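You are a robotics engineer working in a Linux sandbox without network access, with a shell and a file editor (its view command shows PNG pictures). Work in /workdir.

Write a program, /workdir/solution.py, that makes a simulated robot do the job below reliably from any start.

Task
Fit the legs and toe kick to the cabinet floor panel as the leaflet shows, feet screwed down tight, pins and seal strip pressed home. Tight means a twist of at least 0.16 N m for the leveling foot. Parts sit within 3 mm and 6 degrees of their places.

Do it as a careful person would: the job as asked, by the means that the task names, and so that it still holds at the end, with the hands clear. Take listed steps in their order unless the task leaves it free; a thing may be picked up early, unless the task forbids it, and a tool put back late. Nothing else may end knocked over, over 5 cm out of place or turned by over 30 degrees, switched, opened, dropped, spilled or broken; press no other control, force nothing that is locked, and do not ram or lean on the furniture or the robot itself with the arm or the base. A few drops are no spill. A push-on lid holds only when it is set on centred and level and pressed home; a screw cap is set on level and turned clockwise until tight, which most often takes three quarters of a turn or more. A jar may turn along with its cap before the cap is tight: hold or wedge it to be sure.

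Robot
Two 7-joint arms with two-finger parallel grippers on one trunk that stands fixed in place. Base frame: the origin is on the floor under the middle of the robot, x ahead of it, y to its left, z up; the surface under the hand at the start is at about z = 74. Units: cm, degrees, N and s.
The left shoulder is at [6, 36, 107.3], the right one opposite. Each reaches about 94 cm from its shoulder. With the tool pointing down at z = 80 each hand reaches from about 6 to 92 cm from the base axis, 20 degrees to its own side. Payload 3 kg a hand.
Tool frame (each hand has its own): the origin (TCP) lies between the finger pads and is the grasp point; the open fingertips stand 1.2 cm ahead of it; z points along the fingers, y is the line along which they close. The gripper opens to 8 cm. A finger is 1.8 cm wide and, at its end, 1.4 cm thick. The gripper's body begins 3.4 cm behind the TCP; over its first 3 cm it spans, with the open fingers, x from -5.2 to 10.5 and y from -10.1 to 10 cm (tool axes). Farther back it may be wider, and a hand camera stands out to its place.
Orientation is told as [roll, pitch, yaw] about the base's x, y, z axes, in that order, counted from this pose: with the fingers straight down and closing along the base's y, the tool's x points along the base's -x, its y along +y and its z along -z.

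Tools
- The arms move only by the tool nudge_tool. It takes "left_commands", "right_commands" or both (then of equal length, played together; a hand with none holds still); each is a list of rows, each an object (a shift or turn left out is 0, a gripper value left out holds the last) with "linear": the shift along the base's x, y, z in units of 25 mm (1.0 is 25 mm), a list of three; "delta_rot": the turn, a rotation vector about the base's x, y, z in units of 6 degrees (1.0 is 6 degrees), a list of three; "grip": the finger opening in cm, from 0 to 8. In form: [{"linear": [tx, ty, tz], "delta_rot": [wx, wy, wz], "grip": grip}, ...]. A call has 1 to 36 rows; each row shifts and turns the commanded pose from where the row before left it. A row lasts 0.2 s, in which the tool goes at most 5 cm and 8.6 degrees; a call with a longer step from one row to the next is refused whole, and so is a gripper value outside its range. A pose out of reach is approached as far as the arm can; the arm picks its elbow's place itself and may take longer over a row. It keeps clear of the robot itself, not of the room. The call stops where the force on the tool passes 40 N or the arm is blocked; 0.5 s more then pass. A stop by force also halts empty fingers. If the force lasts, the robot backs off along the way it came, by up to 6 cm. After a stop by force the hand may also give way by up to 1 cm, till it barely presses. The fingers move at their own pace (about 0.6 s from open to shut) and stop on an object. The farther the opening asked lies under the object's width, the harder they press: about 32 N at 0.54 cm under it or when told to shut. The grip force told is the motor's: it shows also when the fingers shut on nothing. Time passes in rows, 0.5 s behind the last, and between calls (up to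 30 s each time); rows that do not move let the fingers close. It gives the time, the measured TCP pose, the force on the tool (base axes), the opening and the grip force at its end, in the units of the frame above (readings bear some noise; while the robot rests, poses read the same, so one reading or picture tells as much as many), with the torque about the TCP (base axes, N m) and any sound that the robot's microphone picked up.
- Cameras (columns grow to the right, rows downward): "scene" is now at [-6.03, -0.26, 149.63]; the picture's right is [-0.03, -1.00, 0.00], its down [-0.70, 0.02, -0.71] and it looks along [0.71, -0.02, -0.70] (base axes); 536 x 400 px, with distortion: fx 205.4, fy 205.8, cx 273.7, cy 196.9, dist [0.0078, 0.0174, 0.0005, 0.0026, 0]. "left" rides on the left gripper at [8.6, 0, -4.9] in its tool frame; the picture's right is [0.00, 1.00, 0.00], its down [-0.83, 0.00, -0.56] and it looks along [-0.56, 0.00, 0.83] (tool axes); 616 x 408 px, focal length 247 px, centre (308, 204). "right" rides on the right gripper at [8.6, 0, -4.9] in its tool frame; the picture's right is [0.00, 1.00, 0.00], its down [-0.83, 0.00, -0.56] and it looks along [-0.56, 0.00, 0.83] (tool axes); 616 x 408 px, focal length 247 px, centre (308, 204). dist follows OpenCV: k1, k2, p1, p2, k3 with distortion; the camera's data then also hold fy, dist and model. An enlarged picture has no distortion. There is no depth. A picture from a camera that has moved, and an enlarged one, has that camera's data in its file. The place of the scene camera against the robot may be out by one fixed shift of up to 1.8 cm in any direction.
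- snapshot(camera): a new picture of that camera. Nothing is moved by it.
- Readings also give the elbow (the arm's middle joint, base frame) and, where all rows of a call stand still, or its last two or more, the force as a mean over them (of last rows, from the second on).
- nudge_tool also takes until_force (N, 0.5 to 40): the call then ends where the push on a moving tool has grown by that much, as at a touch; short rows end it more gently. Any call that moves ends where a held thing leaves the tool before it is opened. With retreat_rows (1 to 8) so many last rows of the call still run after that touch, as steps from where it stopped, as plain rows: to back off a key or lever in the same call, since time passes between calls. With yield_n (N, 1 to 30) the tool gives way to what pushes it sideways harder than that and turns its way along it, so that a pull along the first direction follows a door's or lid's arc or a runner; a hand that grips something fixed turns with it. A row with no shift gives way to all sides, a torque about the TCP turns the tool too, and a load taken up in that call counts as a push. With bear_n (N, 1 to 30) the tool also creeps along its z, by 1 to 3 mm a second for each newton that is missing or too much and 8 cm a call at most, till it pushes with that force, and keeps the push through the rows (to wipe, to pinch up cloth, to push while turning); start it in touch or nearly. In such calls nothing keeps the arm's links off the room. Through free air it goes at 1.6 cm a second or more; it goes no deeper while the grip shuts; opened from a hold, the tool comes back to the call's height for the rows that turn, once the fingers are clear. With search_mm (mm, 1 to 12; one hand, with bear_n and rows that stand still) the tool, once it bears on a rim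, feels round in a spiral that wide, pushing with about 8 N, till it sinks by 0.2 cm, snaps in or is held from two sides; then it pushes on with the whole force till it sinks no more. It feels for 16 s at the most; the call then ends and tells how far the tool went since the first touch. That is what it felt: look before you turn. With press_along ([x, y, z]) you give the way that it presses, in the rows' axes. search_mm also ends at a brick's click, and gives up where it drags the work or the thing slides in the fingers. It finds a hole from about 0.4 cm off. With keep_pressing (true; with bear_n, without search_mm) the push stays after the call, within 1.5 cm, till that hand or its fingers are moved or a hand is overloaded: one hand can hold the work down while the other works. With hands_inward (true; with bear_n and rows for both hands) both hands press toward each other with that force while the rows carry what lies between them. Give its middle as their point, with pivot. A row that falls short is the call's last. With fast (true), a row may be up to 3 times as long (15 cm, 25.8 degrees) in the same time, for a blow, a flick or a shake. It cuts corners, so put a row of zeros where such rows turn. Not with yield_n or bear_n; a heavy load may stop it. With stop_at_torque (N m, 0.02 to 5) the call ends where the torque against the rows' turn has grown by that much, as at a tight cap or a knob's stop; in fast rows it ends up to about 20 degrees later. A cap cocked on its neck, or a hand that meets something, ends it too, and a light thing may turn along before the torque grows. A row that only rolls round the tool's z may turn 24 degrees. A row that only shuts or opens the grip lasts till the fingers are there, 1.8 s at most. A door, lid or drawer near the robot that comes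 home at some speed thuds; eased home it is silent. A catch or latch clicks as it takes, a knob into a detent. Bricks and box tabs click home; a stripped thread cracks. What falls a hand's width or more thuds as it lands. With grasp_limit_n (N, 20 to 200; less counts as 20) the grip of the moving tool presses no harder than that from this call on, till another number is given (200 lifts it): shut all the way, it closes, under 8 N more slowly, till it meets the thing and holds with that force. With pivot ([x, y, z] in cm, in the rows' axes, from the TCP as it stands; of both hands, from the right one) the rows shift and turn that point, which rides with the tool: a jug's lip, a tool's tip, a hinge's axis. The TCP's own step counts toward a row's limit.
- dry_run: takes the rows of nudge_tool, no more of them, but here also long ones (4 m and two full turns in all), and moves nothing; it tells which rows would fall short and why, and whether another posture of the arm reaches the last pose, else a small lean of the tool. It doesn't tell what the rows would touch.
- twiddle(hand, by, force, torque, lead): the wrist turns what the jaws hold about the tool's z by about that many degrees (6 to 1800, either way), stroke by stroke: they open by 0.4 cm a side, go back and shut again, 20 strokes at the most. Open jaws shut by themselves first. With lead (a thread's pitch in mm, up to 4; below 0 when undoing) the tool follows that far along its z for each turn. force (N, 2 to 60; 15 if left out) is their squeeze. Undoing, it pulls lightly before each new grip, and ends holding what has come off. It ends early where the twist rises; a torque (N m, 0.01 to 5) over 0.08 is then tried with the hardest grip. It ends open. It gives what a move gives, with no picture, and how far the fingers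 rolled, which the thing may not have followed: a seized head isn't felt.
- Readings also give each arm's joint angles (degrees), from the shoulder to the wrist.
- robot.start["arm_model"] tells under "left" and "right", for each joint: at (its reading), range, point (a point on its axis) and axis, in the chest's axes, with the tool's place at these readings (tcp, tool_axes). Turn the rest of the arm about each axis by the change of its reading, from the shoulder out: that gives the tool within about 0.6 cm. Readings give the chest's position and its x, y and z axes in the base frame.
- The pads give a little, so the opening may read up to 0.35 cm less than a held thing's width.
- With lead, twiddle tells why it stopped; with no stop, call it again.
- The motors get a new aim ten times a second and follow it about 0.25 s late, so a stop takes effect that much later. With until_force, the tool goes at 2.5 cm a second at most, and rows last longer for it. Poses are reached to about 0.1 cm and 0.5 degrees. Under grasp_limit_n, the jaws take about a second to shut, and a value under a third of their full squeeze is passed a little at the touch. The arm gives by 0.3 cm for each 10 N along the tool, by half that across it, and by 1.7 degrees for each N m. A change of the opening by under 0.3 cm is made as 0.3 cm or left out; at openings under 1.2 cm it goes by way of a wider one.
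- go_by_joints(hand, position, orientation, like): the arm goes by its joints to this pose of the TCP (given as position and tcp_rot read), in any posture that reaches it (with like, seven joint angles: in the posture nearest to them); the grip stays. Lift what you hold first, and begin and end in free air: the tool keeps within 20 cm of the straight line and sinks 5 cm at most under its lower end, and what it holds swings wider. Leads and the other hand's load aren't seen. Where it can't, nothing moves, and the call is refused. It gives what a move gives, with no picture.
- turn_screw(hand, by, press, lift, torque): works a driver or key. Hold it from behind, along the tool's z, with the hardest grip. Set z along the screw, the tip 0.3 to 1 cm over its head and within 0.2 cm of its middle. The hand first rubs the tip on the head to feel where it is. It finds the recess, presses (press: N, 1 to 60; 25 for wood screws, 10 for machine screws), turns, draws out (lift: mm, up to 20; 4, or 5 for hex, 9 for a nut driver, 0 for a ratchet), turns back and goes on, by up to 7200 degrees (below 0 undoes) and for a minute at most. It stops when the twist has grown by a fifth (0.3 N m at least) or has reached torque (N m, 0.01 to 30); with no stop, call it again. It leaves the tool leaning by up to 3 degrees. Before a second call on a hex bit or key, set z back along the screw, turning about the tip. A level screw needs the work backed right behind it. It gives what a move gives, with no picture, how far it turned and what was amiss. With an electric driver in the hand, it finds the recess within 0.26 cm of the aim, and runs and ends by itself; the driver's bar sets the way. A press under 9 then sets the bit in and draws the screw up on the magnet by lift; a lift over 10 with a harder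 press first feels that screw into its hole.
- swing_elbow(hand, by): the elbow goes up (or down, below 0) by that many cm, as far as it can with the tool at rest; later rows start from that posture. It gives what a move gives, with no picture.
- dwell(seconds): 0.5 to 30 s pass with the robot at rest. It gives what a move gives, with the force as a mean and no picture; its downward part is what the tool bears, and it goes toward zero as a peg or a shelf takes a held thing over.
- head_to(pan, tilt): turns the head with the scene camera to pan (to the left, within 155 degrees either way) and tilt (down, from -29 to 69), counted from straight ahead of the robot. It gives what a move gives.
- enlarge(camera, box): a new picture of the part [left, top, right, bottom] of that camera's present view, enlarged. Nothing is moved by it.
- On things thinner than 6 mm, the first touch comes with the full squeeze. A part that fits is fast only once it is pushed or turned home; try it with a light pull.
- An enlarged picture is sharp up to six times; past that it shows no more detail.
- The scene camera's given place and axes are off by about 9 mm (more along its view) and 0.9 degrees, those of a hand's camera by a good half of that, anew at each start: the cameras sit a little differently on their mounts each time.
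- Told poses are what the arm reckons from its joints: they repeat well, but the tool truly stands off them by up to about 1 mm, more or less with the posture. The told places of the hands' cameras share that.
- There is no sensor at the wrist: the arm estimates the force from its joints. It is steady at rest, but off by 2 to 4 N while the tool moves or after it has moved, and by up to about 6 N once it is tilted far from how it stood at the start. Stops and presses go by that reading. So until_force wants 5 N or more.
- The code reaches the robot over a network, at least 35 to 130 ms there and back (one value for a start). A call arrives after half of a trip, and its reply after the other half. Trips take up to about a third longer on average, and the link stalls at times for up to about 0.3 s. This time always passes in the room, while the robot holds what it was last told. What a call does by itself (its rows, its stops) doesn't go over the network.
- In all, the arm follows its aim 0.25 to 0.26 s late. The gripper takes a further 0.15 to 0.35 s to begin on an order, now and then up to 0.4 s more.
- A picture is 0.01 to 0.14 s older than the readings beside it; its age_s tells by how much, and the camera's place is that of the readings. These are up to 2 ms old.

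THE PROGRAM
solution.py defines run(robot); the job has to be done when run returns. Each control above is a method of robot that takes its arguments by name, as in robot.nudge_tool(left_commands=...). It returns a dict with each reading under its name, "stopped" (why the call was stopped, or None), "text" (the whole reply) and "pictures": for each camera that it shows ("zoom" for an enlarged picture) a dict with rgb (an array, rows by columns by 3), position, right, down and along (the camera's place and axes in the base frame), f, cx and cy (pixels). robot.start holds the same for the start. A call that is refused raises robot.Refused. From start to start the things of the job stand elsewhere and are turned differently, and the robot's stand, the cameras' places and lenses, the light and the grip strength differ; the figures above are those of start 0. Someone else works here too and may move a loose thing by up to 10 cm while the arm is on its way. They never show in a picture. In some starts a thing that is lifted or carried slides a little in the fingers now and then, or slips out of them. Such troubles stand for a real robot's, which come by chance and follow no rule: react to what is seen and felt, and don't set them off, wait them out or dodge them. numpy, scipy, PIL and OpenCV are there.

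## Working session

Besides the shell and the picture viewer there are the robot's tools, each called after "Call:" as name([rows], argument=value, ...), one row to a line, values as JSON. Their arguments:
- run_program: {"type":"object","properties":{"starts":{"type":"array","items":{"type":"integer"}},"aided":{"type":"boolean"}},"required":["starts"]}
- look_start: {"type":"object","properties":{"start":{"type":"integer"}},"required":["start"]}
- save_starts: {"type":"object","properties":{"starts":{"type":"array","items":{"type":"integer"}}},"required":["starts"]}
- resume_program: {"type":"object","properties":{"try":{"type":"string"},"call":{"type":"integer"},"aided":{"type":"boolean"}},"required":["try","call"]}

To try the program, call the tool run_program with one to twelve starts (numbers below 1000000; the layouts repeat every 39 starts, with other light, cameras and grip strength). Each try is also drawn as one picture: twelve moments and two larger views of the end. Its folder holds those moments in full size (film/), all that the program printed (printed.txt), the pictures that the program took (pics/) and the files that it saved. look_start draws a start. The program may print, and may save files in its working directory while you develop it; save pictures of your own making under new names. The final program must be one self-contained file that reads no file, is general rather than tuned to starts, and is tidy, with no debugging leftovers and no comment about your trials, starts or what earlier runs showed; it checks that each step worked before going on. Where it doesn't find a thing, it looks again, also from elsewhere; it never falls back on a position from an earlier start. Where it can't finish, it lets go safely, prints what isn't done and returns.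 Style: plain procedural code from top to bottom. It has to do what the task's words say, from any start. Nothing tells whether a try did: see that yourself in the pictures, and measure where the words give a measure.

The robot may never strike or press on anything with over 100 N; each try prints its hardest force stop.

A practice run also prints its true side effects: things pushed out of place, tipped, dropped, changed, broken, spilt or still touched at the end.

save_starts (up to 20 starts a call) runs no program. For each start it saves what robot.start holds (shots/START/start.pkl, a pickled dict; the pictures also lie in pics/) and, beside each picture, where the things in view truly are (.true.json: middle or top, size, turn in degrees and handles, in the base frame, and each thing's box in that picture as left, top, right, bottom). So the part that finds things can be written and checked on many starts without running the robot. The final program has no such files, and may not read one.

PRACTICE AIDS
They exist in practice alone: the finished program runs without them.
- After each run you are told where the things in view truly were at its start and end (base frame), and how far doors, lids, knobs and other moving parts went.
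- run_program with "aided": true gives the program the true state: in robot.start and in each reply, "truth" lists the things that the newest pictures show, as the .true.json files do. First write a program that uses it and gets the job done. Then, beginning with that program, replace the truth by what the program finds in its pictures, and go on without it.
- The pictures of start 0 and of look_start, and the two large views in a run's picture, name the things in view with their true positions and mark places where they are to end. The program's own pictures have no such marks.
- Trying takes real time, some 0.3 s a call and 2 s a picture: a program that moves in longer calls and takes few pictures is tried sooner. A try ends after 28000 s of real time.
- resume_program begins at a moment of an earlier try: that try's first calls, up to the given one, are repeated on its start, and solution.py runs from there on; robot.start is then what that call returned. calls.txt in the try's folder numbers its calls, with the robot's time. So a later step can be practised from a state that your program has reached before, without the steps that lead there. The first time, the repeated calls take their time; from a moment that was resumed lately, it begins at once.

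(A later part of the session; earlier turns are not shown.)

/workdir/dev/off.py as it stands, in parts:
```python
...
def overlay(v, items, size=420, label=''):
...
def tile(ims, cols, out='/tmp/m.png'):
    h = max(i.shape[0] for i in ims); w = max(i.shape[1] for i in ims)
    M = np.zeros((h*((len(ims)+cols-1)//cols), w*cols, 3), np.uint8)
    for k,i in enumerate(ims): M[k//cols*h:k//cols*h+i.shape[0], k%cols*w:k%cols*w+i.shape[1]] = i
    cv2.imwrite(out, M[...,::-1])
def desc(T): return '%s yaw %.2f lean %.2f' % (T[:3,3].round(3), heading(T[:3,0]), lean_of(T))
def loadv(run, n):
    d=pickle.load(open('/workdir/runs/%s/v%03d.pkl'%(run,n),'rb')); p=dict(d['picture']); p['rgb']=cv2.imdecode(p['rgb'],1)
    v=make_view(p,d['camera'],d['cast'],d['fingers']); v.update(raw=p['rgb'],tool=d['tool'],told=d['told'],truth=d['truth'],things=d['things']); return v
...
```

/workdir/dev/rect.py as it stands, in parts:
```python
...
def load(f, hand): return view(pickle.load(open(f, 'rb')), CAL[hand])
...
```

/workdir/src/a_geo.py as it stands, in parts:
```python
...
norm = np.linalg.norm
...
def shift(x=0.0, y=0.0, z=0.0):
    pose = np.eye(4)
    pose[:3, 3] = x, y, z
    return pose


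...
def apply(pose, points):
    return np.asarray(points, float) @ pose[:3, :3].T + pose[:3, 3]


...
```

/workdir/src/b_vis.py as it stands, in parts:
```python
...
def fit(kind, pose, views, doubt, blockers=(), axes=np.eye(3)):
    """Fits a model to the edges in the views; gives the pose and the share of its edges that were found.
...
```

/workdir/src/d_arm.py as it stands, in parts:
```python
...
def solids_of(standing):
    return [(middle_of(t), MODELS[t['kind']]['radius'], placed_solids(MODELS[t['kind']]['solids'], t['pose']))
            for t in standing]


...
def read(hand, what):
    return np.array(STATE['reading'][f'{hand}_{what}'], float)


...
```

```bash
cd /workdir && sed -n '150,400p' runs/011_start2/log.txt | cut -c1-220
```

```text
left_joint angles: [7.8, 30.4, 17.7, 128.5, -22.5, 24.2, -51.4]
left_elbow: [28.19, 30.41, 130.6]
right_position: [52.91, -11.41, 77.84]
right_tcp_rot: [0.1, 0.1, -80.4]
right_contact_force: [3.8, 0.6, 0.1]
right_torque: [-0.01, -0.28, -0.1]
right_opening: 4.03
right_finger_force: 38.8
right_joint angles: [30.2, 28.4, -2.1, 129.9, 2.9, 21.6, 106.0]
right_elbow: [25.4, -25.12, 131.2]
left joints allow a turn about the tool's z of: [180.0, -220.0]
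right joints allow a turn about the tool's z of: [50.0, -360.0]
chest position: [0.01, -0.0, 107.31]
chest axes: [[1.0, 0.0, -0.0002], [0.0, 1.0, 0.0], [0.0002, 0.0, 1.0]]
head pan, tilt: [-4.6, 47.0]
[83 186]     . l 1  [52.68 11.08 77.8 ] [ -0.2   0.2 -95.4] F [0.7 0.5 0.6] g 5.59 0.1 
[84 187]     . l 4  [52.7  11.14 84.79] [ -0.2   0.2 -95.4] F [0.4 1.1 0.5] g 5.59 0.0 
[85 192]     . r 21  [ 47.99 -37.98 102.99] [-0.1 -0.2  0.1] F [-1.5  1.2  0.8] g 5.66 0.1 
[86 192]     view 31 left 247.0
[86 192] refit panel by [-0.027  0.047  0.068] [ 0.   0.  -0.2] score 0.608
[86 192] choose socket cost 0.041 [ 68.5  27.2  78.5 -63.2   0.1  -0.2   0. ] [ 69.6  11.1  77.9 -60.2  -0.1  -0.    0. ] open 5.55
[87 195]     . l 10  [68.5  27.22 83.07] [  0.1  -0.4 -63.2] F [-0.8  1.   0.5] g 5.59 0.1 
[88 195]     view 32 left 247.0
[88 195] refit socket by [-0.035  0.018  0.052] [ 0.1 -0.2  0.1] score 0.552
[89 197]     . l 3 {'until_force': 12} [68.48 27.26 80.12] [  0.1  -0.4 -63.3] F [0.3 1.5 0.2] g 5.59 0.1 
[90 198]     . l 4 {'until_force': 10} [68.48 27.24 78.59] [  0.1  -0.4 -63.3] F [-0.6  1.7 -0.2] g 5.59 0.0 
[91 200]     . l 1  [68.47 27.24 78.61] [  0.2  -0.4 -63.3] F [-0.6  1.6 -0.2] g 4.07 39.3 
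[92 201]     . l 4  [68.49 27.29 81.18] [  0.1  -0.4 -63.3] F [ 0.3  1.8 -2.5] g 4.07 39.5 
[93 203]     . l 8  [69.6  11.05 81.02] [ -0.1  -0.1 -60.3] F [0.3 0.7 0.6] g 4.07 38.9 
[94 203]     view 33 left 247.0
[94 203] held socket by [ 0.025 -0.02   0.01 ] [-0.2  0.  -0.2] score 0.609
[94 203] refit panel by [ 0.196 -0.028 -0.168] [ 0. -0. -0.] score 0.533
[95 205]     . l 2 {'until_force': 12} [69.9  11.07 79.7 ] [ -0.1  -0.1 -60.3] F [0.  0.5 0.1] g 4.07 39.5 
[96 206]     . l 2 {'until_force': 10} [69.81 10.98 79.03] [ -0.1  -0.1 -60.3] F [-0.5  0.2  0.1] g 4.07 38.5 
[96 206] at entry [-0.042 -0.058 -0.057] [ 0.5 -0.   0.3]
[97 207]     . l 6 {'until_force': 9} [69.82 11.06 77.83] [  0.1  -0.2 -60.2] F [-3.6  1.   6.6] g 4.07 39.2 
[97 207] lowered 0.093 [-0.032  0.022  0.093]
[98 209]     . l 1  [69.81 11.06 77.83] [  0.1  -0.2 -60.3] F [-0.2 -0.3  0.5] g 4.96 0.0 
[99 211]     . l 5  [69.86 11.07 82.01] [  0.   -0.2 -60.2] F [ 0.  -0.7  0.1] g 4.96 0.1 
[100 211]     view 34 left 247.0
[100 211] refit panel by [ 0.006 -0.013 -0.009] [ 0.  0. -0.] score 0.511
[100 211] refit socket by [-0.009 -0.018  0.009] [-0.1 -0.1 -0.3] score 0.627
[100 211] RESULT [-0.02 -0.03  0.1 ] yaw 0.1 lean 0.5 {'name': 'leg socket', 'centre': [70.0, 9.9, 76.3], 'size': [7.1, 4.8, 3.3], 'yaw': -90.0, 'tilt': 0, 'foot_top_z': [74.7, 78.0]}
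[100 211] choose socket cost 0.732 [69.1 38.7 78.6 71.7  0.   0.1 -0. ] [  69.7  -11.4   77.7 -105.2    0.1   -0.     0. ] open 5.55
[101 217]     . l 20  [69.2  38.83 83.11] [ 0.1 -0.1 71.6] F [ 0.3 -0.3  0.5] g 5.55 0.0 
[102 217]     view 35 left 247.0
[102 217] refit socket by [-0.042  0.013  0.017] [0.3 0.2 0.5] score 0.619
[103 218]     . l 3 {'until_force': 12} [69.09 38.67 80.21] [ 0.  -0.2 72. ] F [-0.4 -1.2  2.3] g 5.55 0.0 
[104 220]     . l 4 {'until_force': 10} [69.08 38.68 78.6 ] [ 0.1 -0.1 72. ] F [ 0.7 -0.6  0.8] g 5.55 0.0 
[105 221]     . l 1  [69.08 38.68 78.6 ] [ 0.1 -0.1 72. ] F [ 0.6 -0.5  0.8] g 4.07 39.2 
[106 223]     . l 4  [69.02 38.65 81.14] [ 0.1 -0.1 72. ] F [ 1.5 -0.1 -0.4] g 4.07 38.9 
[107 229]     . l 27  [ 69.79 -11.24  80.86] [  -0.2    0.1 -104.9] F [0.8 1.5 0.8] g 4.07 39.4 
[108 229]     view 36 left 247.0
[108 229] held socket by [-0.019 -0.038  0.045] [0.3 0.2 0.3] score 0.563
[108 229] refit panel by [-0.008  0.033  0.048] [-0. -0. -0.] score 0.664
[109 230]     . l 2 {'until_force': 12} [ 69.73 -11.21  79.7 ] [  -0.2    0.2 -104.8] F [0.8 1.4 0.1] g 4.07 39.2 
[110 231]     . l 2 {'until_force': 10} [ 69.84 -11.31  79.14] [  -0.2    0.1 -104.8] F [ 0.3  0.9 -0.3] g 4.07 38.8 
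[110 231] at entry [ 0.076 -0.041 -0.009] [0.1 0.2 0.3]
[111 233]     . l 7 {'until_force': 9} [ 69.78 -11.28  77.82] [  -0.1    0.  -104.9] F [-0.6  1.9  3.6] g 4.07 38.8 
[111 233] lowered 0.021 [ 0.016 -0.011  0.021]
[112 234]     . l 1  [ 69.75 -11.21  77.61] [  -0.1    0.  -105.4] F [0.2 1.8 0.1] g 4.96 0.0 
[113 236]     . l 5  [ 69.73 -11.2   82.05] [  -0.1    0.  -105.4] F [0.3 1.1 0.5] g 4.96 0.0 
[114 236]     view 37 left 247.0
[114 236] refit panel by [ 0.032 -0.009  0.005] [-0.  -0.  -0.1] score 0.679
[114 236] refit socket by [-0.034  0.058 -0.011] [-0.5 -0.1 -0.4] score 0.652
[114 236] RESULT [0.05 0.02 0.01] yaw -0.2 lean 0.5 {'name': 'leg socket', 'centre': [69.9, -10.1, 76.3], 'size': [7.1, 4.8, 3.3], 'yaw': 90.0, 'tilt': 0, 'foot_top_z': [74.7, 78.0]}
[115 237]     . r 0 {'seconds': 0.5} [ 48.01 -37.98 103.01] [-0.1 -0.3  0. ] F [0.7 1.8 0.1] g 5.66 0.0 
[115 237] CHECKPOINT sockets call 115
[115 237] choose pin cost 0.417 [ 75.3  22.9  78.4 -74.6   0.   -0.1   0. ] [ 53.    7.5  79.1 -90.1   0.1  -0.    0. ] open 2.9
[116 241]     . l 13  [75.22 22.93 82.96] [  0.2  -0.2 -74.4] F [0.8 0.1 1.6] g 2.85 0.0 
[117 241]     view 38 left 247.0
[117 241] refit pin by [ 0.013 -0.071 -0.142] [0.3 0.1 0.5] score 0.835
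[118 242]     . l 4 {'until_force': 12} [75.26 22.76 79.84] [  0.    0.5 -74.1] F [ 0.3 -0.2  1.3] g 2.85 0.2 
[119 244]     . l 4 {'until_force': 10} [75.36 22.77 78.32] [  0.    0.5 -74.1] F [1.  0.1 2.1] g 2.85 0.1 
[120 245]     . l 1  [75.36 22.76 78.32] [  0.    0.5 -74.1] F [1.1 0.  2.2] g 1.37 38.6 
[121 246]     . l 4  [75.32 22.76 80.78] [  0.    0.5 -74.1] F [1.1 0.1 0.7] g 1.37 38.8 
[122 249]     . l 12  [53.02  7.51 81.95] [ -0.1   0.3 -89.9] F [0.8 0.4 1.1] g 1.37 39.1 
[123 249]     view 39 left 247.0
[123 249] held pin by [-0.298 -0.048  0.092] [ 0.3 -2.6  0.9] score 0.658
[123 249] refit panel by [-0.232 -0.114  0.093] [ 0.  -0.   0.2] score 0.68
[123 249] refit socket by [0.021 0.202 0.089] [ 0.   0.  -0.8] score 0.321
[124 250]     . l 1 {'until_force': 12} [52.72  7.7  81.17] [  0.1   2.9 -89.9] F [0.4 0.1 0.9] g 1.37 38.5 
[125 251]     . l 2 {'until_force': 10} [52.75  7.69 80.54] [  0.2   2.9 -89.9] F [0.8 0.3 1.3] g 1.37 39.2 
[125 251] at entry [ 0.039 -0.022  0.023] [ 0. -0. -0.]
[126 253]     . l 6 {'until_force': 9} [52.74  7.68 79.76] [  0.1   3.  -89.9] F [0.6 0.5 2. ] g 1.37 38.5 {'stopped': 'stopped in row 6 (left hand): FORCE'}
[126 253] lowered 1.293 [ 0.029 -0.032  1.293]
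[127 254]     . l 1  [52.69  7.7  79.76] [  0.1   3.  -89.9] F [0.3 0.1 1.8] g 2.26 0.1 
[128 256]     . l 5  [52.66  7.68 84.18] [  0.1   2.9 -89.9] F [ 1.5  0.8 -0.3] g 2.26 0.0 
[129 256]     view 40 left 247.0
[129 256] refit pin by [ 0.023 -0.013  0.083] [-0.  0.  0.] score 0.034
[129 256] RESULT [0.03 0.03 1.29] yaw 75.0 lean 0.1 {'name': 'leg socket', 'centre': [52.3, 10.1, 76.3], 'size': [7.1, 4.8, 3.3], 'yaw': -121.0, 'tilt': 0, 'foot_top_z': [74.7, 78.0]}
[130 257]     . l 1  [52.67  7.68 84.3 ] [  0.1   3.  -89.9] F [ 1.7  0.5 -0.2] g 0.0 30.5 
[131 259]     . l 4  [52.68  7.63 80.31] [  0.3   0.  -90. ] F [1.7 0.1 0.8] g 0.0 30.3 
[132 261]     . l 8 {'until_force': 6} [52.64  7.55 78.77] [  0.3   0.  -90. ] F [1.6 0.3 0.7] g 0.0 30.2 
[133 263]     . l 6 {'bear_n': 10} [52.73  7.51 77.54] [  0.3   0.  -90. ] F [ 0.   3.6 10.2] g 0.0 30.9 
[133 263] pressed 10 -1.269
[134 264]     . l 6 {'bear_n': 20} [52.73  7.51 77.53] [  0.2   0.1 -90. ] F [-2.9  5.5 19.6] g 0.0 30.1 
[134 264] pressed 20 -1.279
[135 266]     . l 6 {'bear_n': 30} [52.74  7.51 77.53] [  0.1   0.1 -90. ] F [-6.5  7.9 31.3] g 0.0 30.7 
[135 266] pressed 30 -1.279
[136 267]     . l 2  [52.63  7.62 82.  ] [  0.1   0.1 -89.9] F [ 0.2  0.1 -0.9] g 0.0 30.6 
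[137 268]     . l 1  [52.64  7.6  82.02] [  0.1   0.1 -90. ] F [ 0.1 -0.1 -0.5] g 4.0 0.1 
[138 268]     view 41 left 247.0
[138 268] refit pin by [ 0.138  0.013 -0.273] [-0.  0.  0.] score 0.032
[138 268] RESULT [0.03 0.03 1.29] yaw 75.0 lean 0.1 {'name': 'leg socket', 'centre': [52.3, 10.1, 76.3], 'size': [7.1, 4.8, 3.3], 'yaw': -121.0, 'tilt': 0, 'foot_top_z': [74.7, 78.0]}
[138 268] choose pin cost 0.345 [ 75.6  28.4  77.9 -59.4   0.   -0.1   0. ] [ 52.6  -7.8  78.7 -89.7   0.1   0.   -0. ] open 2.9
[139 272]     . l 12  [75.55 28.37 82.45] [  0.   -0.2 -59.3] F [1.4 0.1 1.1] g 2.89 0.0 
[140 272]     view 42 left 247.0
[140 272] refit pin by [ 0.007 -0.081 -0.181] [ 0.4  0.1 -0.1] score 0.809
[141 274]     . l 4 {'until_force': 12} [75.63 28.26 79.42] [  0.3   0.4 -59.2] F [1.3 1.1 1.5] g 2.89 0.1 
[142 275]     . l 4 {'until_force': 10} [75.53 28.27 77.86] [  0.3   0.4 -59.3] F [-0.7  0.5  3.8] g 2.92 0.3 
[143 276]     . l 1  [75.57 28.27 77.88] [  0.2   0.4 -59.3] F [-1.1  0.4  5.5] g 1.37 39.4 
[144 278]     . l 4  [75.56 28.32 80.24] [  0.3   0.3 -59.3] F [1.  0.2 0.3] g 1.37 39.3 
[145 281]     . l 16  [52.69 -7.83 81.56] [ -0.2   0.3 -89.5] F [0.7 0.2 0.2] g 1.37 38.9 
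[146 281]     view 43 left 247.0
[146 281] held pin by [-0.159 -0.04   0.012] [ 0.2 -2.6 -0.6] score 0.509
[146 281] refit panel by [ 0.029  0.092 -0.041] [ 0.  -0.  -0.1] score 0.951
[146 281] refit socket by [ 0.123 -0.016  0.011] [ 0.1  0.  -3.3] score 0.474
[147 283]     . l 2 {'until_force': 12} [52.95 -7.67 80.55] [  0.1   2.6 -93.7] F [ 0.4 -0.1  0.4] g 1.37 39.2 
[148 284]     . l 2 {'until_force': 10} [53.02 -7.66 79.77] [  0.1   2.6 -93.6] F [ 1.   0.2 -0.2] g 1.37 38.8 
[148 284] at entry [ 0.01  -0.008 -0.078] [-0.2  0.2 -0.1]
[149 285]     . l 5 {'until_force': 9} [53.05 -7.68 79.3 ] [  0.1   2.6 -93.6] F [1.1 0.3 0.4] g 1.37 39.2 {'stopped': 'stopped in row 5 (left hand): FORCE'}
[149 285] lowered 1.503 [ 0.04  -0.028  1.502]
[150 293]     . l 5 {'bear_n': 10, 'search_mm': 4, 'press_along': [0, 0, -1]} [52.74 -7.97 78.08] [  0.    2.9 -93.7] F [0.1 0.7 1.6] g 1.37 39.5 {'stopped': 'stopped in row 5 (left hand): it sank and bears again, or is 
[150 293] searched 0.282 [-0.27  -0.318  0.282]
[151 294]     . l 1  [52.73 -7.97 78.07] [  0.    2.9 -93.7] F [-0.3  0.9  1.1] g 2.26 0.1 
[152 296]     . l 5  [52.7  -8.   82.57] [  0.    2.9 -93.7] F [ 1.2  1.9 -1.2] g 2.26 0.0 
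[153 296]     view 44 left 247.0
[153 296] refit pin by [0.03  0.254 0.204] [ 0.2 -0.1  0.1] score 0.833
[153 296] RESULT [-0.07  0.24  0.49] yaw -120.1 lean 0.4 {'name': 'locking pin', 'centre': [52.9, -7.8, 76.6], 'size': [1.5, 1.5, 3.0], 'yaw': -126.0, 'tilt': 2, 'foot_top_z': [75.0, 78.1]}
[154 297]     . l 1  [52.7  -8.01 82.59] [  0.    2.9 -93.7] F [ 1.2  2.  -1.3] g 0.0 30.2 
[155 298]     . l 3  [52.95 -7.75 80.14] [ -0.1   0.2 -93.6] F [0.9 0.5 0.2] g 0.0 30.3 
[156 300]     . l 8 {'until_force': 6} [53.   -7.71 79.28] [ -0.1   0.2 -93.6] F [1.2 0.6 0.4] g 0.0 30.2 {'stopped': 'stopped in row 7 (left hand): FORCE'}
[157 302]     . l 6 {'bear_n': 10} [53.08 -7.77 79.27] [  0.    0.2 -93.6] F [-0.7  3.  10.2] g 0.0 29.7 
[157 302] pressed 10 0.613
[158 304]     . l 6 {'bear_n': 20} [53.09 -7.77 78.79] [  0.    0.2 -93.6] F [-4.2  7.5 20.6] g 0.0 30.1 {'heard': 'snap'}
[158 304] pressed 20 0.133
[159 305]     . l 6 {'bear_n': 30} [53.09 -7.76 78.77] [  0.    0.2 -93.6] F [-7.4 10.5 29.6] g 0.0 30.4 
[159 305] pressed 30 0.113
[160 306]     . l 2  [52.95 -7.69 81.75] [  0.2  -0.1 -93.6] F [ 0.7  1.4 -0.2] g 0.0 30.7 
[161 308]     . l 1  [52.94 -7.72 81.76] [  0.2  -0.1 -93.6] F [ 0.5  1.4 -0.1] g 4.0 0.3 
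[162 308]     view 45 left 247.0
[162 308] refit pin by [ 0.04   0.091 -0.462] [ 0.2 -0.  -0. ] score 0.881
[162 308] RESULT [0.02 0.21 0.02] yaw -120.2 lean 0.5 {'name': 'locking pin', 'centre': [53.0, -7.7, 76.0], 'size': [1.5, 1.5, 3.0], 'yaw': -127.0, 'tilt': 1, 'foot_top_z': [74.6, 77.5]}
[163 309]     . r 0 {'seconds': 0.5} [ 48.02 -38.01 102.99] [-0.1 -0.3  0. ] F [-0.6  0.4  1. ] g 5.66 0.1 
[163 309] CHECKPOINT pins call 163
[163 309] real 512.395
```

```bash
cd /workdir && cat dev/off.py dev/build.py; ls runs/011_start2 runs/011_start2/film; python3 - <<'E'
import pickle,glob
for s in (2,4):
    print('start',s)
    for f in sorted(glob.glob(f'runs/011_start{s}/v0*.pkl'))[23:]:
        d=pickle.load(open(f,'rb'))
        print(f[-7:-4],[(t['centre'][:2],t['yaw']) for t in d['truth'] if t['name'] in('leg socket',) and t['centre'][2]<77],[(t['centre'][:2],t['yaw']) for t in d['truth'] if 'panel' in t['name']])
E
```

```text
# offline helpers
import sys, glob
exec(open('/workdir/src/a_geo.py').read()); exec(open('/workdir/src/b_vis.py').read()); [exec(open('/workdir/src/%s.py'%n).read(),globals()) for n in ('c_search','d_arm','e_find','f_plan')]
log=lambda *a: print('  ',*[round(x,2) if isinstance(x,float) else x for x in a])
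np.set_printoptions(precision=3,suppress=True,linewidth=200)
X = pickle.load(open('/workdir/dev/cal0.pkl','rb'))
def load0(f, hand):
    p = pickle.load(open('/workdir/runs/'+f+'.pkl','rb'))
    cam = np.eye(4); cam[:3,:3] = Rotation.from_matrix(np.array([p['right'],p['down'],p['along']]).T).as_matrix(); cam[:3,3]=p['position']
    c = X[:6] if hand=='left' else X[6:12]
    cam = cam @ shift(*c[:3]) @ turn(*np.degrees(c[3:]))
    if hand=='right': cam[:3,3] -= X[29:32]
    cam[2,3] += 75.8 - X[28]
    v = make_view(p, cam, np.array([1.05,1,0.89])*185 if hand=='left' else np.array([1.05,1,0.9])*165, []); v['raw']=p['rgb']; v['pic']=p
    return v
def overlay(v, items, size=420, label=''):
    us = [contour(MODELS[k], T, v) for k,T in items]
    allp = np.vstack([u[1] for u in us])
    if len(allp)==0: return np.zeros((size,size,3),np.uint8)
    c = (allp.min(0)+allp.max(0))/2; h = (allp.max(0)-allp.min(0)).max()/2*1.15+4
    s = size/(2*h); A = np.array([[s,0,size/2-s*c[0]],[0,s,size/2-s*c[1]]])
    im = cv2.warpAffine(v['raw'], A, (size,size), flags=cv2.INTER_CUBIC)
    im = (255*(im/255.)**0.6).astype(np.uint8)
    for P,uv,n,w,rim in us:
        for q,r in zip(uv,rim):
            cv2.circle(im, tuple(np.rint((A@[*q,1])*8).astype(int)), 8, (0,255,0) if r else (0,200,255), -1, cv2.LINE_AA, 3)
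    cv2.putText(im,label,(3,14),0,0.45,(255,0,255),1)
    return im
def tile(ims, cols, out='/tmp/m.png'):
    h = max(i.shape[0] for i in ims); w = max(i.shape[1] for i in ims)
    M = np.zeros((h*((len(ims)+cols-1)//cols), w*cols, 3), np.uint8)
    for k,i in enumerate(ims): M[k//cols*h:k//cols*h+i.shape[0], k%cols*w:k%cols*w+i.shape[1]] = i
    cv2.imwrite(out, M[...,::-1])
def desc(T): return '%s yaw %.2f lean %.2f' % (T[:3,3].round(3), heading(T[:3,0]), lean_of(T))
def loadv(run, n):
    d=pickle.load(open('/workdir/runs/%s/v%03d.pkl'%(run,n),'rb')); p=dict(d['picture']); p['rgb']=cv2.imdecode(p['rgb'],1)
    v=make_view(p,d['camera'],d['cast'],d['fingers']); v.update(raw=p['rgb'],tool=d['tool'],told=d['told'],truth=d['truth'],things=d['things']); return v
def nviews(run): return len(glob.glob('/workdir/runs/%s/v*.pkl'%run))
import sys, re
# usage: build.py main_file [final]
order = ['a_geo', 'b_vis', 'c_search', 'd_arm', 'e_find', 'f_plan', 'g_steps']
import os
text = ''.join(open('/workdir/src/%s.py' % n).read() for n in order if os.path.exists('/workdir/src/%s.py' % n))
final = 'final' in sys.argv
if not final: text += open('/workdir/src/dev_hooks.py').read()
for n in sys.argv[1:]:
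    if n != 'final': text += open('/workdir/src/%s.py' % n).read()
if final: text = ''.join(l for l in text.splitlines(True) if not l.rstrip().endswith('#DEV'))
open('/workdir/solution.py', 'w').write(text)
compile(text, 'solution.py', 'exec'); print(len(text.splitlines()), 'lines')
runs/011_start2:
calls.txt
cp_pins.pkl
cp_pull.pkl
cp_sockets.pkl
cp_survey.pkl
film
film.png
log.txt
pics
printed.txt
solution.py
v001.pkl
v002.pkl
v003.pkl
v004.pkl
v005.pkl
v006.pkl
v007.pkl
v008.pkl
v009.pkl
v010.pkl
v011.pkl
v012.pkl
v013.pkl
v014.pkl
v015.pkl
v016.pkl
v017.pkl
v018.pkl
v019.pkl
v020.pkl
v021.pkl
v022.pkl
v023.pkl
v024.pkl
v025.pkl
v026.pkl
v027.pkl
v028.pkl
v029.pkl
v030.pkl
v031.pkl
v032.pkl
v033.pkl
v034.pkl
v035.pkl
v036.pkl
v037.pkl
v038.pkl
v039.pkl
v040.pkl
v041.pkl
v042.pkl
v043.pkl
v044.pkl
v045.pkl

runs/011_start2/film:
00_0s.png
01_22s.png
02_35s.png
03_77s.png
04_91s.png
05_134s.png
06_150s.png
07_178s.png
08_203s.png
09_243s.png
10_272s.png
11_309s.png
start 2
024 [] [([70.1, 1.2], -85.0)]
025 [([59.7, 10.3], -85.0)] [([70.1, 1.2], -85.0)]
026 [([59.7, 10.3], -85.0)] [([70.1, 1.2], -85.0)]
027 [([59.7, 10.3], -85.0)] [([70.1, 1.2], -85.0)]
028 [([61.4, -9.6], 95.0), ([59.2, 10.5], -116.0)] [([70.1, 1.2], -85.0)]
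029 [([61.4, -9.6], 95.0), ([59.2, 10.5], -116.0)] [([70.1, 1.2], -85.0)]
030 [([61.4, -9.6], 95.0), ([59.2, 10.5], -116.0)] [([70.1, 1.2], -85.0)]
031 [([52.9, -10.2], 90.0), ([52.3, 10.1], -121.0)] [([62.5, -0.1], -90.0)]
032 [([52.9, -10.2], 90.0), ([52.3, 10.1], -121.0)] [([62.5, -0.1], -90.0)]
033 [([52.9, -10.2], 90.0), ([52.3, 10.1], -121.0)] [([62.5, -0.1], -90.0)]
034 [([52.9, -10.2], 90.0), ([52.3, 10.1], -121.0), ([70.0, 9.9], -90.0)] [([62.5, -0.1], -90.0)]
035 [([52.9, -10.2], 90.0), ([52.3, 10.1], -121.0), ([70.0, 9.9], -90.0)] [([62.5, -0.1], -90.0)]
036 [([52.9, -10.2], 90.0), ([52.3, 10.1], -121.0), ([70.0, 9.9], -90.0)] [([62.5, -0.1], -90.0)]
037 [([52.9, -10.2], 90.0), ([52.3, 10.1], -121.0), ([69.9, -10.1], 90.0), ([70.0, 9.9], -90.0)] [([62.5, -0.1], -90.0)]
038 [([52.9, -10.2], 90.0), ([52.3, 10.1], -121.0), ([69.9, -10.1], 90.0), ([70.0, 9.9], -90.0)] [([62.5, -0.1], -90.0)]
039 [([52.9, -10.2], 90.0), ([52.3, 10.1], -121.0), ([69.9, -10.1], 90.0), ([70.0, 9.9], -90.0)] [([62.5, -0.1], -90.0)]
040 [([52.9, -10.2], 90.0), ([52.3, 10.1], -121.0), ([69.9, -10.1], 90.0), ([70.0, 9.9], -90.0)] [([62.5, -0.1], -90.0)]
041 [([53.0, -10.2], 86.0), ([52.3, 10.1], -121.0), ([69.9, -10.1], 90.0), ([70.0, 9.9], -90.0)] [([62.5, -0.1], -90.0)]
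042 [([53.0, -10.2], 86.0), ([52.3, 10.1], -121.0), ([69.9, -10.1], 90.0), ([70.0, 9.9], -90.0)] [([62.5, -0.1], -90.0)]
043 [([53.0, -10.2], 86.0), ([52.3, 10.1], -121.0), ([69.9, -10.1], 90.0), ([70.0, 9.9], -90.0)] [([62.5, -0.1], -90.0)]
044 [([52.9, -10.2], 90.0), ([52.4, 10.1], -122.0), ([69.9, -10.2], 89.0), ([70.0, 9.9], -91.0)] [([62.5, -0.1], -90.0)]
045 [([52.9, -10.2], 90.0), ([52.4, 10.1], -122.0), ([69.9, -10.2], 89.0), ([70.0, 9.9], -91.0)] [([62.5, -0.2], -90.0)]
start 4
024 [] [([72.8, 0.5], -89.0)]
025 [([63.1, 10.3], -88.0)] [([72.8, 0.5], -89.0)]
026 [([63.1, 10.3], -88.0)] [([72.8, 0.5], -89.0)]
027 [([63.1, 10.3], -88.0)] [([72.8, 0.5], -89.0)]
028 [([63.5, -9.7], 91.0), ([63.1, 10.4], -88.0)] [([72.8, 0.5], -89.0)]
029 [([63.5, -9.7], 91.0), ([63.1, 10.4], -88.0)] [([72.8, 0.5], -89.0)]
030 [([63.5, -9.7], 91.0), ([63.1, 10.4], -88.0)] [([72.8, 0.5], -89.0)]
031 [([52.5, -10.3], 91.0), ([52.4, 9.8], -89.0)] [([62.0, -0.1], -89.0)]
032 [([52.5, -10.3], 91.0), ([52.4, 9.8], -89.0)] [([62.0, -0.1], -89.0)]
033 [([52.5, -10.3], 91.0), ([52.4, 9.8], -89.0)] [([62.0, -0.1], -89.0)]
034 [([52.5, -10.5], 97.0), ([52.4, 9.6], -88.0), ([69.4, 9.8], -90.0)] [([62.0, -0.3], -89.0)]
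035 [([52.5, -10.5], 97.0), ([52.4, 9.6], -88.0), ([69.4, 9.8], -90.0)] [([62.0, -0.3], -89.0)]
036 [([52.5, -10.5], 97.0), ([52.4, 9.6], -88.0), ([69.4, 9.8], -90.0)] [([62.0, -0.3], -89.0)]
037 [([52.5, -10.5], 97.0), ([52.4, 9.6], -88.0), ([69.6, -10.3], 91.0), ([69.4, 9.8], -90.0)] [([62.0, -0.3], -89.0)]
038 [([52.5, -10.5], 97.0), ([52.4, 9.6], -88.0), ([69.6, -10.3], 91.0), ([69.4, 9.8], -90.0)] [([62.0, -0.3], -89.0)]
039 [([52.5, -10.5], 97.0), ([52.4, 9.6], -88.0), ([69.6, -10.3], 91.0), ([69.4, 9.8], -90.0)] [([62.0, -0.3], -89.0)]
040 [([52.5, -10.5], 97.0), ([52.3, 9.6], -90.0), ([69.6, -10.2], 91.0), ([69.3, 9.9], -90.0)] [([62.0, -0.3], -89.0)]
041 [([52.8, -10.5], 98.0), ([52.4, 9.6], -89.0), ([70.3, -10.1], 75.0), ([69.4, 10.1], -89.0)] [([62.2, -0.2], -88.0)]
042 [([52.8, -10.5], 98.0), ([52.4, 9.6], -89.0), ([70.3, -10.1], 75.0), ([69.4, 10.1], -89.0)] [([62.2, -0.2], -88.0)]
043 [([52.8, -10.5], 98.0), ([52.4, 9.6], -89.0), ([70.3, -10.1], 75.0), ([69.4, 10.1], -89.0)] [([62.2, -0.2], -88.0)]
044 [([52.8, -10.5], 99.0), ([52.4, 9.6], -89.0), ([70.3, -10.1], 75.0), ([69.4, 10.1], -89.0)] [([62.2, -0.2], -88.0)]
045 [([52.8, -10.5], 98.0), ([52.4, 9.6], -89.0), ([70.4, -10.1], 75.0), ([69.4, 10.1], -87.0)] [([62.2, -0.2], -88.0)]
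```

```bash
cd /workdir && grep -n -A200 'CHECKPOINT pull' runs/011_start4/log.txt | grep -v '^[0-9]*-\(left\|right\|chest\|head\)' | cut -c1-200 | sed -n '1,12p;55,140p'
```

```text
134:[75 177] CHECKPOINT pull call 75
135-[76 180]     . l 10  [62.67 11.41 82.4 ] [  0.   -0.4 -89.9] F [-0.3 -1.3  1.1] g 5.77 0.1 
136-[77 180]     view 29 left 247.0
137-[77 180] refit panel by [ 0.167 -0.006 -0.035] [ 0.  0. -0.] score 0.612
138-[78 182]     . l 5 {'until_force': 12} [62.79 11.43 77.73] [  0.   -0.3 -90. ] F [1.1 1.  1. ] g 5.77 0.0 
139-[79 187]     . r 20  [ 63.59 -10.93  82.24] [ -0.3   0.  -74.8] F [-2.8 -0.9  1.1] g 5.8 0.1 
140-[80 187]     view 30 right 247.0
141-[80 187] refit panel by [ 0.14  -0.116  0.031] [ 0.  -0.  -0.8] score 0.912
142-[81 190]     . r 5 {'until_force': 12} [ 63.52 -10.91  77.9 ] [ -0.2   0.  -74.8] F [-1.6 -1.  -0.7] g 5.8 0.1 
143-[82 191]     . l 1  [62.84 11.44 77.78] [  0.1   0.1 -90. ] F [ 0.4 -0.7  1.2] g 4.09 34.0 
144-[83 196]     . l 20  [52.31 10.88 77.79] [  0.2   0.  -90.9] F [ 2.9 -1.1  2.9] g 4.09 33.6 
145-[83 196] time: 196.0
209-[111 244]     . l 2 {'until_force': 12} [ 69.62 -11.42  79.78] [  -0.3    0.1 -118.9] F [ 1.2 -1.6  1.9] g 4.06 33.9 
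210-[112 245]     . l 2 {'until_force': 10} [ 69.59 -11.54  79.14] [  -0.3    0.1 -118.9] F [0.3 0.7 1.6] g 4.06 33.8 
211-[112 245] at entry [-0.031 -0.038 -0.016] [ 0.2  0.4 -0. ]
212-[113 248]     . l 7 {'until_force': 9} [ 69.64 -11.5   77.85] [  -0.1    0.  -118.9] F [ 1.1 -2.7  3.4] g 4.06 33.2 
213-[113 248] lowered 0.044 [0.019 0.002 0.044]
214-[114 249]     . l 1  [ 69.64 -11.43  77.66] [  -0.1    0.1 -118.9] F [ 0.3 -1.   1.6] g 4.96 0.1 
215-[115 251]     . l 5  [ 69.64 -11.44  82.16] [  -0.1    0.  -118.9] F [-0.9 -0.7  0.1] g 4.96 0.0 
216-[116 251]     view 37 left 247.0
217-[116 251] refit panel by [-0.01   0.065  0.086] [-0.  0.  0.] score 0.663
218-[116 251] refit socket by [-0.01  -0.055 -0.111] [-0.2  0.1  0. ] score 0.639
219-[116 251] RESULT [-0.05  0.   -0.07] yaw -0.0 lean 0.4 {'name': 'leg socket', 'centre': [69.6, -10.3, 76.3], 'size': [7.1, 4.8, 3.3], 'yaw': 91.0, 'tilt': 0, 'foot_top_z': [74.7, 78.0]}
220-[117 252]     . r 0 {'seconds': 0.5} [ 48.05 -37.91 103.07] [ 0.1 -0.3 -0.3] F [-2.3 -1.8 -0.5] g 5.57 0.1 
221-[117 252] CHECKPOINT sockets call 117
222-[117 252] choose pin cost 0.384 [ 73.1  21.5  78.  -90.3  -0.   -0.1   0. ] [ 52.4   7.   78.8 -88.3   0.    0.   -0. ] open 2.9
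223-[118 256]     . l 13  [73.11 21.6  82.54] [  0.1  -0.1 -90.8] F [ 0.5 -1.4  0.6] g 2.87 0.1 
224-[119 256]     view 38 left 247.0
225-[119 256] refit pin by [-0.127 -0.134 -0.184] [ 0.5  0.  -0.9] score 0.841
226-[120 258]     . l 4 {'until_force': 12} [72.99 21.34 79.42] [  0.    0.5 -90.8] F [ 0.9 -0.4  0.3] g 2.87 0.1 
227-[121 259]     . l 4 {'until_force': 10} [73.07 21.33 77.95] [  0.    0.4 -90.8] F [-0.1 -0.4  4.8] g 2.87 0.6 
228-[122 260]     . l 1  [72.99 21.32 77.95] [  0.1   0.4 -90.8] F [0.5 0.6 4.5] g 1.39 34.4 
229-[123 262]     . l 4  [73.01 21.31 80.33] [  0.    0.4 -90.9] F [ 1.  -2.   1.9] g 1.36 34.2 
230-[124 265]     . l 12  [52.28  7.05 81.6 ] [ -0.1  -0.1 -87.9] F [ 0.  -0.5  1.3] g 1.36 34.5 
231-[125 265]     view 39 left 247.0
232-[125 265] held pin by [-0.295 -0.012 -0.002] [ 0.2 -3.   0.2] score 0.596
233-[125 265] refit panel by [ 0.007 -0.171 -0.03 ] [-0.  0. -0.] score 0.775
234-[125 265] refit socket by [-0.008  0.221  0.017] [0.  0.  0.4] score 0.686
235-[126 266]     . l 2 {'until_force': 12} [52.55  7.21 80.62] [  0.5   3.4 -87.5] F [ 0.7 -0.3  1.5] g 1.36 34.0 
236-[127 267]     . l 2 {'until_force': 10} [52.39  7.2  79.9 ] [  0.5   3.4 -87.5] F [-0.4  0.9  1.3] g 1.36 33.5 
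237-[127 267] at entry [-0.044 -0.025 -0.033] [ 0.5 -0.2 -0.2]
238-[128 269]     . l 5 {'until_force': 9} [52.53  7.18 79.41] [  0.5   3.4 -87.5] F [0.8 0.  1.2] g 1.36 33.9 {'stopped': 'stopped in row 5 (left hand): FORCE'}
239-[128 269] lowered 1.525 [ 0.096 -0.045  1.527]
240-[129 276]     . l 5 {'bear_n': 10, 'search_mm': 4, 'press_along': [0, 0, -1]} [52.36  6.79 78.18] [ -0.1   3.1 -87.1] F [ 1.3 -1.2  2.7] g 1.33 34.0 {'stopped': 'stopped in row 5 (left hand): it s
241-[129 276] searched 0.296 [-0.074 -0.435  0.297]
242-[130 278]     . l 1  [52.36  6.8  78.18] [ -0.1   3.1 -87.1] F [ 1.6 -0.7  1.9] g 2.35 0.1 
243-[131 279]     . l 5  [52.3   6.8  82.62] [ -0.1   3.1 -87. ] F [ 0.7 -1.4  0.1] g 2.35 0.1 
244-[132 279]     view 40 left 247.0
245-[132 279] refit pin by [-0.008  0.026 -0.234] [ 0.4 -0.2  0.1] score 0.807
246-[132 279] RESULT [ 0.4  -0.11  0.06] yaw 90.3 lean 0.6 {'name': 'locking pin', 'centre': [52.4, 7.1, 76.6], 'size': [1.5, 1.5, 3.0], 'yaw': -95.0, 'tilt': 2, 'foot_top_z': [75.1, 78.1]}
247-[133 280]     . l 1  [52.32  6.8  82.62] [ -0.1   3.2 -87. ] F [ 0.4 -1.3  0.1] g 0.0 23.5 
248-[134 282]     . l 3  [52.51  7.1  80.31] [  0.3   0.  -87.1] F [ 0.4 -1.2  1.9] g 0.0 23.5 
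249-[135 284]     . l 8 {'until_force': 6} [52.44  7.11 79.4 ] [  0.2   0.  -87.1] F [-0.3 -1.   1.6] g 0.0 24.1 {'stopped': 'stopped in row 8 (left hand): FORCE'}
250-[136 286]     . l 6 {'bear_n': 10} [52.48  7.1  79.37] [  0.3   0.  -87.1] F [-1.6  1.6  8.6] g 0.0 23.9 
251-[136 286] pressed 10 0.617
252-[137 288]     . l 6 {'bear_n': 20} [52.49  7.13 78.83] [  0.4   0.1 -87. ] F [-4.9  5.9 20.4] g 0.0 23.5 {'heard': 'snap'}
253-[137 288] pressed 20 0.077
254-[138 289]     . l 6 {'bear_n': 30} [52.56  7.13 78.81] [  0.5   0.  -86.9] F [-7.2  7.6 31.5] g 0.0 23.5 
255-[138 289] pressed 30 0.057
256-[139 290]     . l 2  [52.3   7.   82.02] [ -0.5   0.1 -87. ] F [-1.4 -1.8  0.6] g 0.0 23.2 
257-[140 292]     . l 1  [52.31  7.   82.02] [ -0.5   0.1 -86.9] F [-1.3 -1.7  0.4] g 4.0 0.0 
258-[141 292]     view 41 left 247.0
259-[141 292] refit pin by [ 0.048  0.003 -0.527] [ 0.4 -0.  -0.1] score 0.893
260-[141 292] RESULT [ 0.4  -0.06 -0.46] yaw 90.1 lean 0.9 {'name': 'locking pin', 'centre': [52.4, 7.1, 76.0], 'size': [1.5, 1.5, 3.0], 'yaw': -95.0, 'tilt': 0, 'foot_top_z': [74.5, 77.5]}
261-[141 292] choose pin cost 0.423 [ 73.7  27.   78.5 -45.3  -0.    0.    0. ] [ 52.7  -8.4  79.2 -74.    0.    0.   -0. ] open 2.9
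262-[142 296]     . l 12  [73.72 26.99 82.96] [  0.1  -0.3 -45.5] F [ 0.2 -0.8  1.6] g 2.9 0.0 
263-[143 296]     view 42 left 247.0
264-[143 296] refit pin by [ 0.056 -0.099 -0.177] [ 0.3  0.2 -0.9] score 0.865
265-[144 298]     . l 4 {'until_force': 12} [73.74 26.81 79.83] [  0.1   0.4 -46.1] F [ 0.6 -0.7  1.9] g 2.9 0.0 
266-[145 299]     . l 4 {'until_force': 10} [73.75 26.84 78.37] [  0.1   0.4 -46.1] F [ 1.1 -1.4  1.7] g 2.9 0.0 
267-[146 300]     . l 1  [73.78 26.83 78.41] [  0.    0.6 -46.1] F [ 1.4 -1.2  1.3] g 1.33 34.3 
268-[147 302]     . l 4  [73.77 26.84 80.88] [ -0.1   0.6 -46.1] F [ 1.9 -0.6  2.8] g 1.33 33.8 
269-[148 306]     . l 15  [52.71 -8.44 82.09] [  0.2   0.3 -74. ] F [ 1.4 -0.1  1.6] g 1.33 33.6 
270-[149 306]     view 43 left 247.0
271-[149 306] held pin by [ 0.025 -0.014 -0.133] [-0.1  3.4  0.3] score 0.618
272-[149 306] refit panel by [-0.03   0.348 -0.012] [-0.   0.   0.9] score 0.878
273-[149 306] refit socket by [ 0.03  -0.014  0.027] [0.  0.  6.4] score 0.587
274-[150 307]     . l 2 {'until_force': 12} [52.34 -8.1  80.93] [ -0.4  -3.1 -66.7] F [ 0.7 -1.1  2.3] g 1.33 33.6 
275-[151 308]     . l 2 {'until_force': 10} [52.43 -8.23 80.23] [ -0.4  -3.1 -66.2] F [ 0.3 -0.9  1.3] g 1.33 34.3 
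276-[151 308] at entry [ 0.041 -0.076 -0.004] [-0.1  0.3  0.1]
277-[152 310]     . l 5 {'until_force': 9} [52.39 -8.16 79.36] [ -0.4  -3.1 -66.2] F [ 0.8 -1.7  2.5] g 1.36 34.1 {'stopped': 'stopped in row 5 (left hand): FORCE'}
278-[152 310] lowered 1.176 [ 0.001 -0.006  1.176]
279-[153 311]     . l 1  [52.39 -8.15 79.36] [ -0.4  -3.1 -66.2] F [ 0.6 -1.5  2. ] g 2.26 0.0 
280-[154 313]     . l 5  [52.37 -8.08 83.85] [ -0.4  -3.1 -66.2] F [-0.8  0.8  0.4] g 2.26 0.1 
281-[155 313]     view 44 left 247.0
282-[155 313] refit pin by [ 0.002 -0.051 -0.032] [ 0.  -0.3  0.6] score 0.819
283-[155 313] RESULT [-0.06  0.02  1.14] yaw -119.3 lean 0.1 {'name': 'locking pin', 'centre': [52.4, -8.1, 77.3], 'size': [1.5, 1.5, 3.0], 'yaw': -116.0, 'tilt': 0, 'foot_top_z': [75.8, 78.7]}
284-[156 314]     . l 1  [52.38 -8.09 83.85] [ -0.4  -3.1 -66.2] F [-1.   0.7  0.3] g 0.0 26.4 
285-[157 316]     . l 4  [52.42 -8.21 80.17] [  0.2  -0.1 -66.5] F [ 1.1 -0.9  2.8] g 0.0 26.5 
286-[158 317]     . l 8 {'until_force': 6} [52.44 -8.24 80.15] [  0.2  -0.2 -66.5] F [-0.3 -1.2  2.3] g 0.0 26.5 {'stopped': 'stopped in row 4 (left hand): FORCE'}
287-[159 319]     . l 6 {'bear_n': 10} [52.41 -8.29 80.12] [  0.2  -0.2 -66.5] F [-1.4  0.7  9.6] g 0.0 26.8 
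288-[159 319] pressed 10 1.405
289-[160 321]     . l 6 {'bear_n': 20} [52.59 -8.4  80.14] [  0.3  -0.4 -66.5] F [-1.4  2.9 19. ] g 0.0 26.5 
290-[160 321] pressed 20 1.425
291-[161 323]     . l 6 {'bear_n': 30} [52.71 -8.51 80.14] [  0.5  -0.6 -66.5] F [-2.5  3.2 30.4] g 0.0 26.4 
292-[161 323] pressed 30 1.425
293-[162 324]     . l 1  [52.08 -7.94 81.58] [ -0.5   0.6 -66. ] F [0.2 0.1 1.2] g 0.0 27.0 
294-[163 325]     . l 1  [52.11 -7.92 81.61] [ -0.4   0.6 -66. ] F [0.4 0.3 1.6] g 4.0 0.1 
```

```bash
cd /workdir && cat > /tmp/t.py <<'E'
exec(open('/workdir/dev/off.py').read())
ims=[]
for run,n in (('011_start4',38),('011_start4',39),('011_start4',41),('011_start2',43),('011_start2',44),('011_start2',45)):
    v=loadv(run,n)
    pins=[t for t in v['things'] if t['kind']=='pin']
    t=min(pins,key=lambda t:norm(t['pose'][:3,3]-v['tool'][:3,3]) - 100*(t['state']=='held'))
    if t['state']=='held':
        T=shift(*apply(v['tool'],[0.14,0,1.4]))
    else: T=t['pose']
    P,s=fit('pin',T,[v],[0.2,0.2,0.2,0.5,0.5,0.5])
    print(run,n,t['state'],desc(T),desc(P),s,[(x['centre'],x['foot_top_z']) for x in v['truth'] if 'pin' in x['name'] and norm(np.array(x['centre'])-P[:3,3])<2], v['tool'][:3,3])
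    ims.append(overlay(v,[('pin',P)],420,str(n)))
tile(ims,3)
E
python3 /tmp/t.py
```

```text
011_start4 38 loose [73.123 21.516 76.611] yaw -0.35 lean 0.06 [72.984 21.133 76.204] yaw -0.31 lean 0.08 0.6929125892943923 [] [73.117 21.597 82.502]
011_start4 39 held [52.312  7.202 80.154] yaw 0.00 lean 0.00 [52.312  6.742 79.976] yaw 0.00 lean 1.63 0.5804084248486702 [([52.3, 7.2, 80.0], [78.5, 81.5])] [52.319  7.061 81.554]
011_start4 41 fitted [52.348  6.654 76.415] yaw 2.36 lean 0.60 [52.398  6.683 75.914] yaw 2.34 lean 0.97 0.4814756238177813 [([52.4, 7.1, 76.0], [74.5, 77.5])] [52.305  6.988 81.971]
011_start2 43 held [52.68  -7.703 80.124] yaw 0.00 lean 0.00 [52.644 -8.066 79.948] yaw -0.02 lean 1.05 0.47993332522026655 [([52.9, -7.7, 80.0], [78.5, 81.5])] [52.685 -7.851 81.523]
011_start2 44 fitted [52.693 -8.058 76.537] yaw -33.35 lean 0.30 [52.724 -7.784 76.765] yaw -33.34 lean 0.47 0.6831783996568639 [([52.9, -7.8, 76.6], [75.0, 78.1])] [52.691 -8.011 82.559]
011_start2 45 fitted [52.724 -7.803 76.741] yaw -33.28 lean 0.38 [52.756 -7.773 76.229] yaw -33.28 lean 0.32 0.6969660151013651 [([53.0, -7.7, 76.0], [74.6, 77.5])] [52.927 -7.743 81.738]
```

View /tmp/m.png

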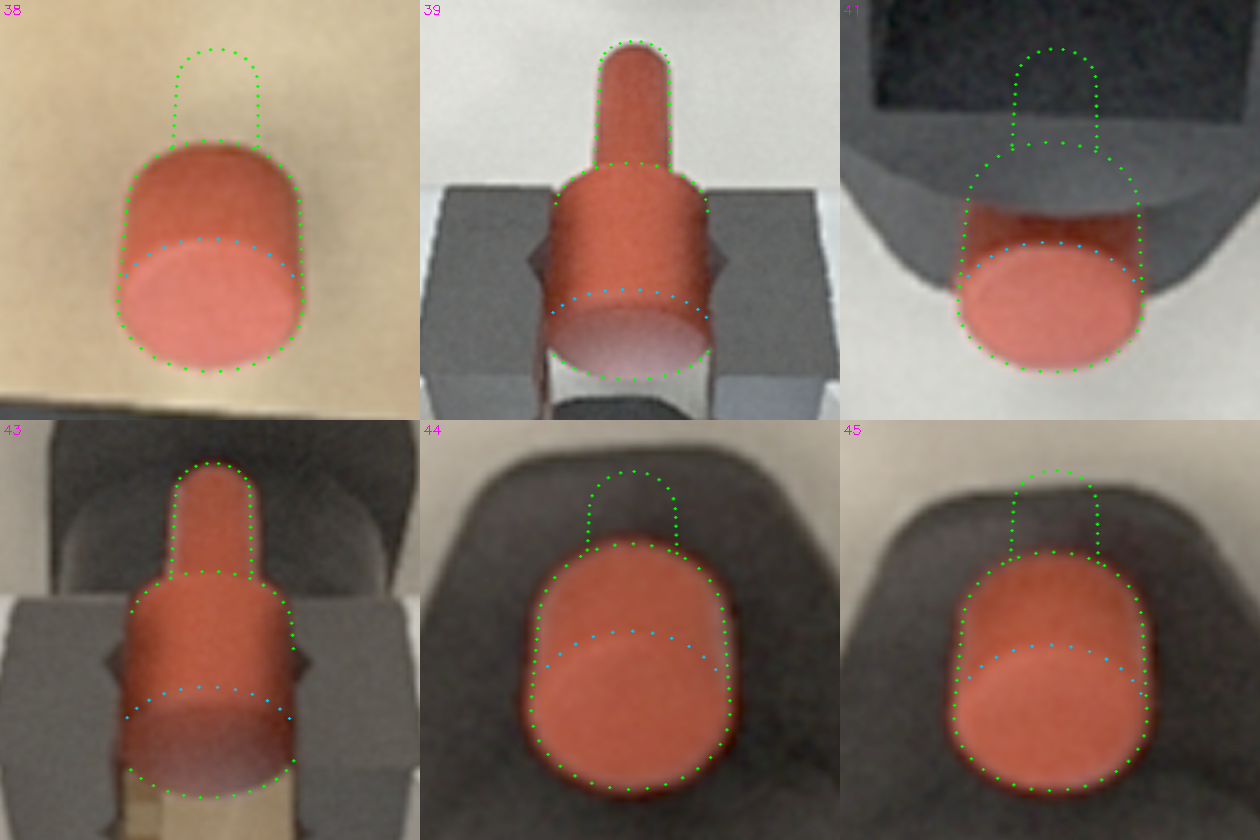

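```bash
cd /workdir && cat > /tmp/t.py <<'E'
exec(open('/workdir/dev/off.py').read())
tests=[('011_start4',38,'pin',76.6),('011_start4',42,'pin',76.6),('011_start2',38,'pin',76.6),('011_start2',42,'pin',76.6),('011_start2',45,'pin',76.3),('011_start4',41,'pin',76.3),
 ('011_start2',23,'socket',76.6),('011_start2',26,'socket',76.6),('011_start4',23,'socket',76.6),('011_start4',26,'socket',76.6),('011_start2',25,'socket',75.8),('011_start2',28,'socket',75.8),('011_start4',25,'socket',75.8),('011_start4',28,'socket',75.8)]
for run,n,kind,z in tests:
    out=[]
    for g in (1,1.5,2.2):
        v=loadv(run,n); v['rgb']=np.maximum(v['rgb'],0)**g
        ts=[t for t in v['things'] if t['kind']==kind]
        t=min(ts,key=lambda t:norm(t['pose'][:3,3]-v['tool'][:3,3]))
        bl=solids_of([u for u in v['things'] if u is not t])
        P=t['pose'].copy(); P[2,3]=z
        for i in range(2): P,s=fit(kind,P,[v],[0.3,0.3,0.3,0.01,0.01,1],bl)
        out.append('%.3f (%.2f)'%(P[2,3]-z,s))
    print(run,n,kind,out)
E
python3 /tmp/t.py
```

```text
011_start4 38 pin ['-0.369 (0.88)', '-0.345 (0.90)', '-0.319 (0.90)']
011_start4 42 pin ['-0.403 (0.91)', '-0.366 (0.93)', '-0.332 (0.93)']
011_start2 38 pin ['-0.517 (0.89)', '-0.473 (0.90)', '-0.416 (0.89)']
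011_start2 42 pin ['-0.543 (0.90)', '-0.490 (0.91)', '-0.428 (0.92)']
011_start2 45 pin ['0.007 (0.87)', '-0.125 (0.89)', '-0.311 (0.92)']
011_start4 41 pin ['-0.445 (0.88)', '-0.465 (0.87)', '-0.496 (0.82)']
011_start2 23 socket ['0.061 (0.60)', '0.076 (0.60)', '0.094 (0.56)']
011_start2 26 socket ['-0.004 (0.62)', '0.014 (0.59)', '0.037 (0.52)']
011_start4 23 socket ['0.084 (0.68)', '0.096 (0.68)', '0.108 (0.66)']
011_start4 26 socket ['0.005 (0.65)', '0.015 (0.64)', '0.026 (0.59)']
011_start2 25 socket ['-0.012 (0.63)', '0.023 (0.62)', '0.064 (0.57)']
011_start2 28 socket ['-0.053 (0.57)', '-0.014 (0.55)', '-0.014 (0.48)']
011_start4 25 socket ['0.021 (0.69)', '0.036 (0.68)', '0.053 (0.64)']
011_start4 28 socket ['0.024 (0.64)', '0.036 (0.62)', '0.054 (0.57)']
```

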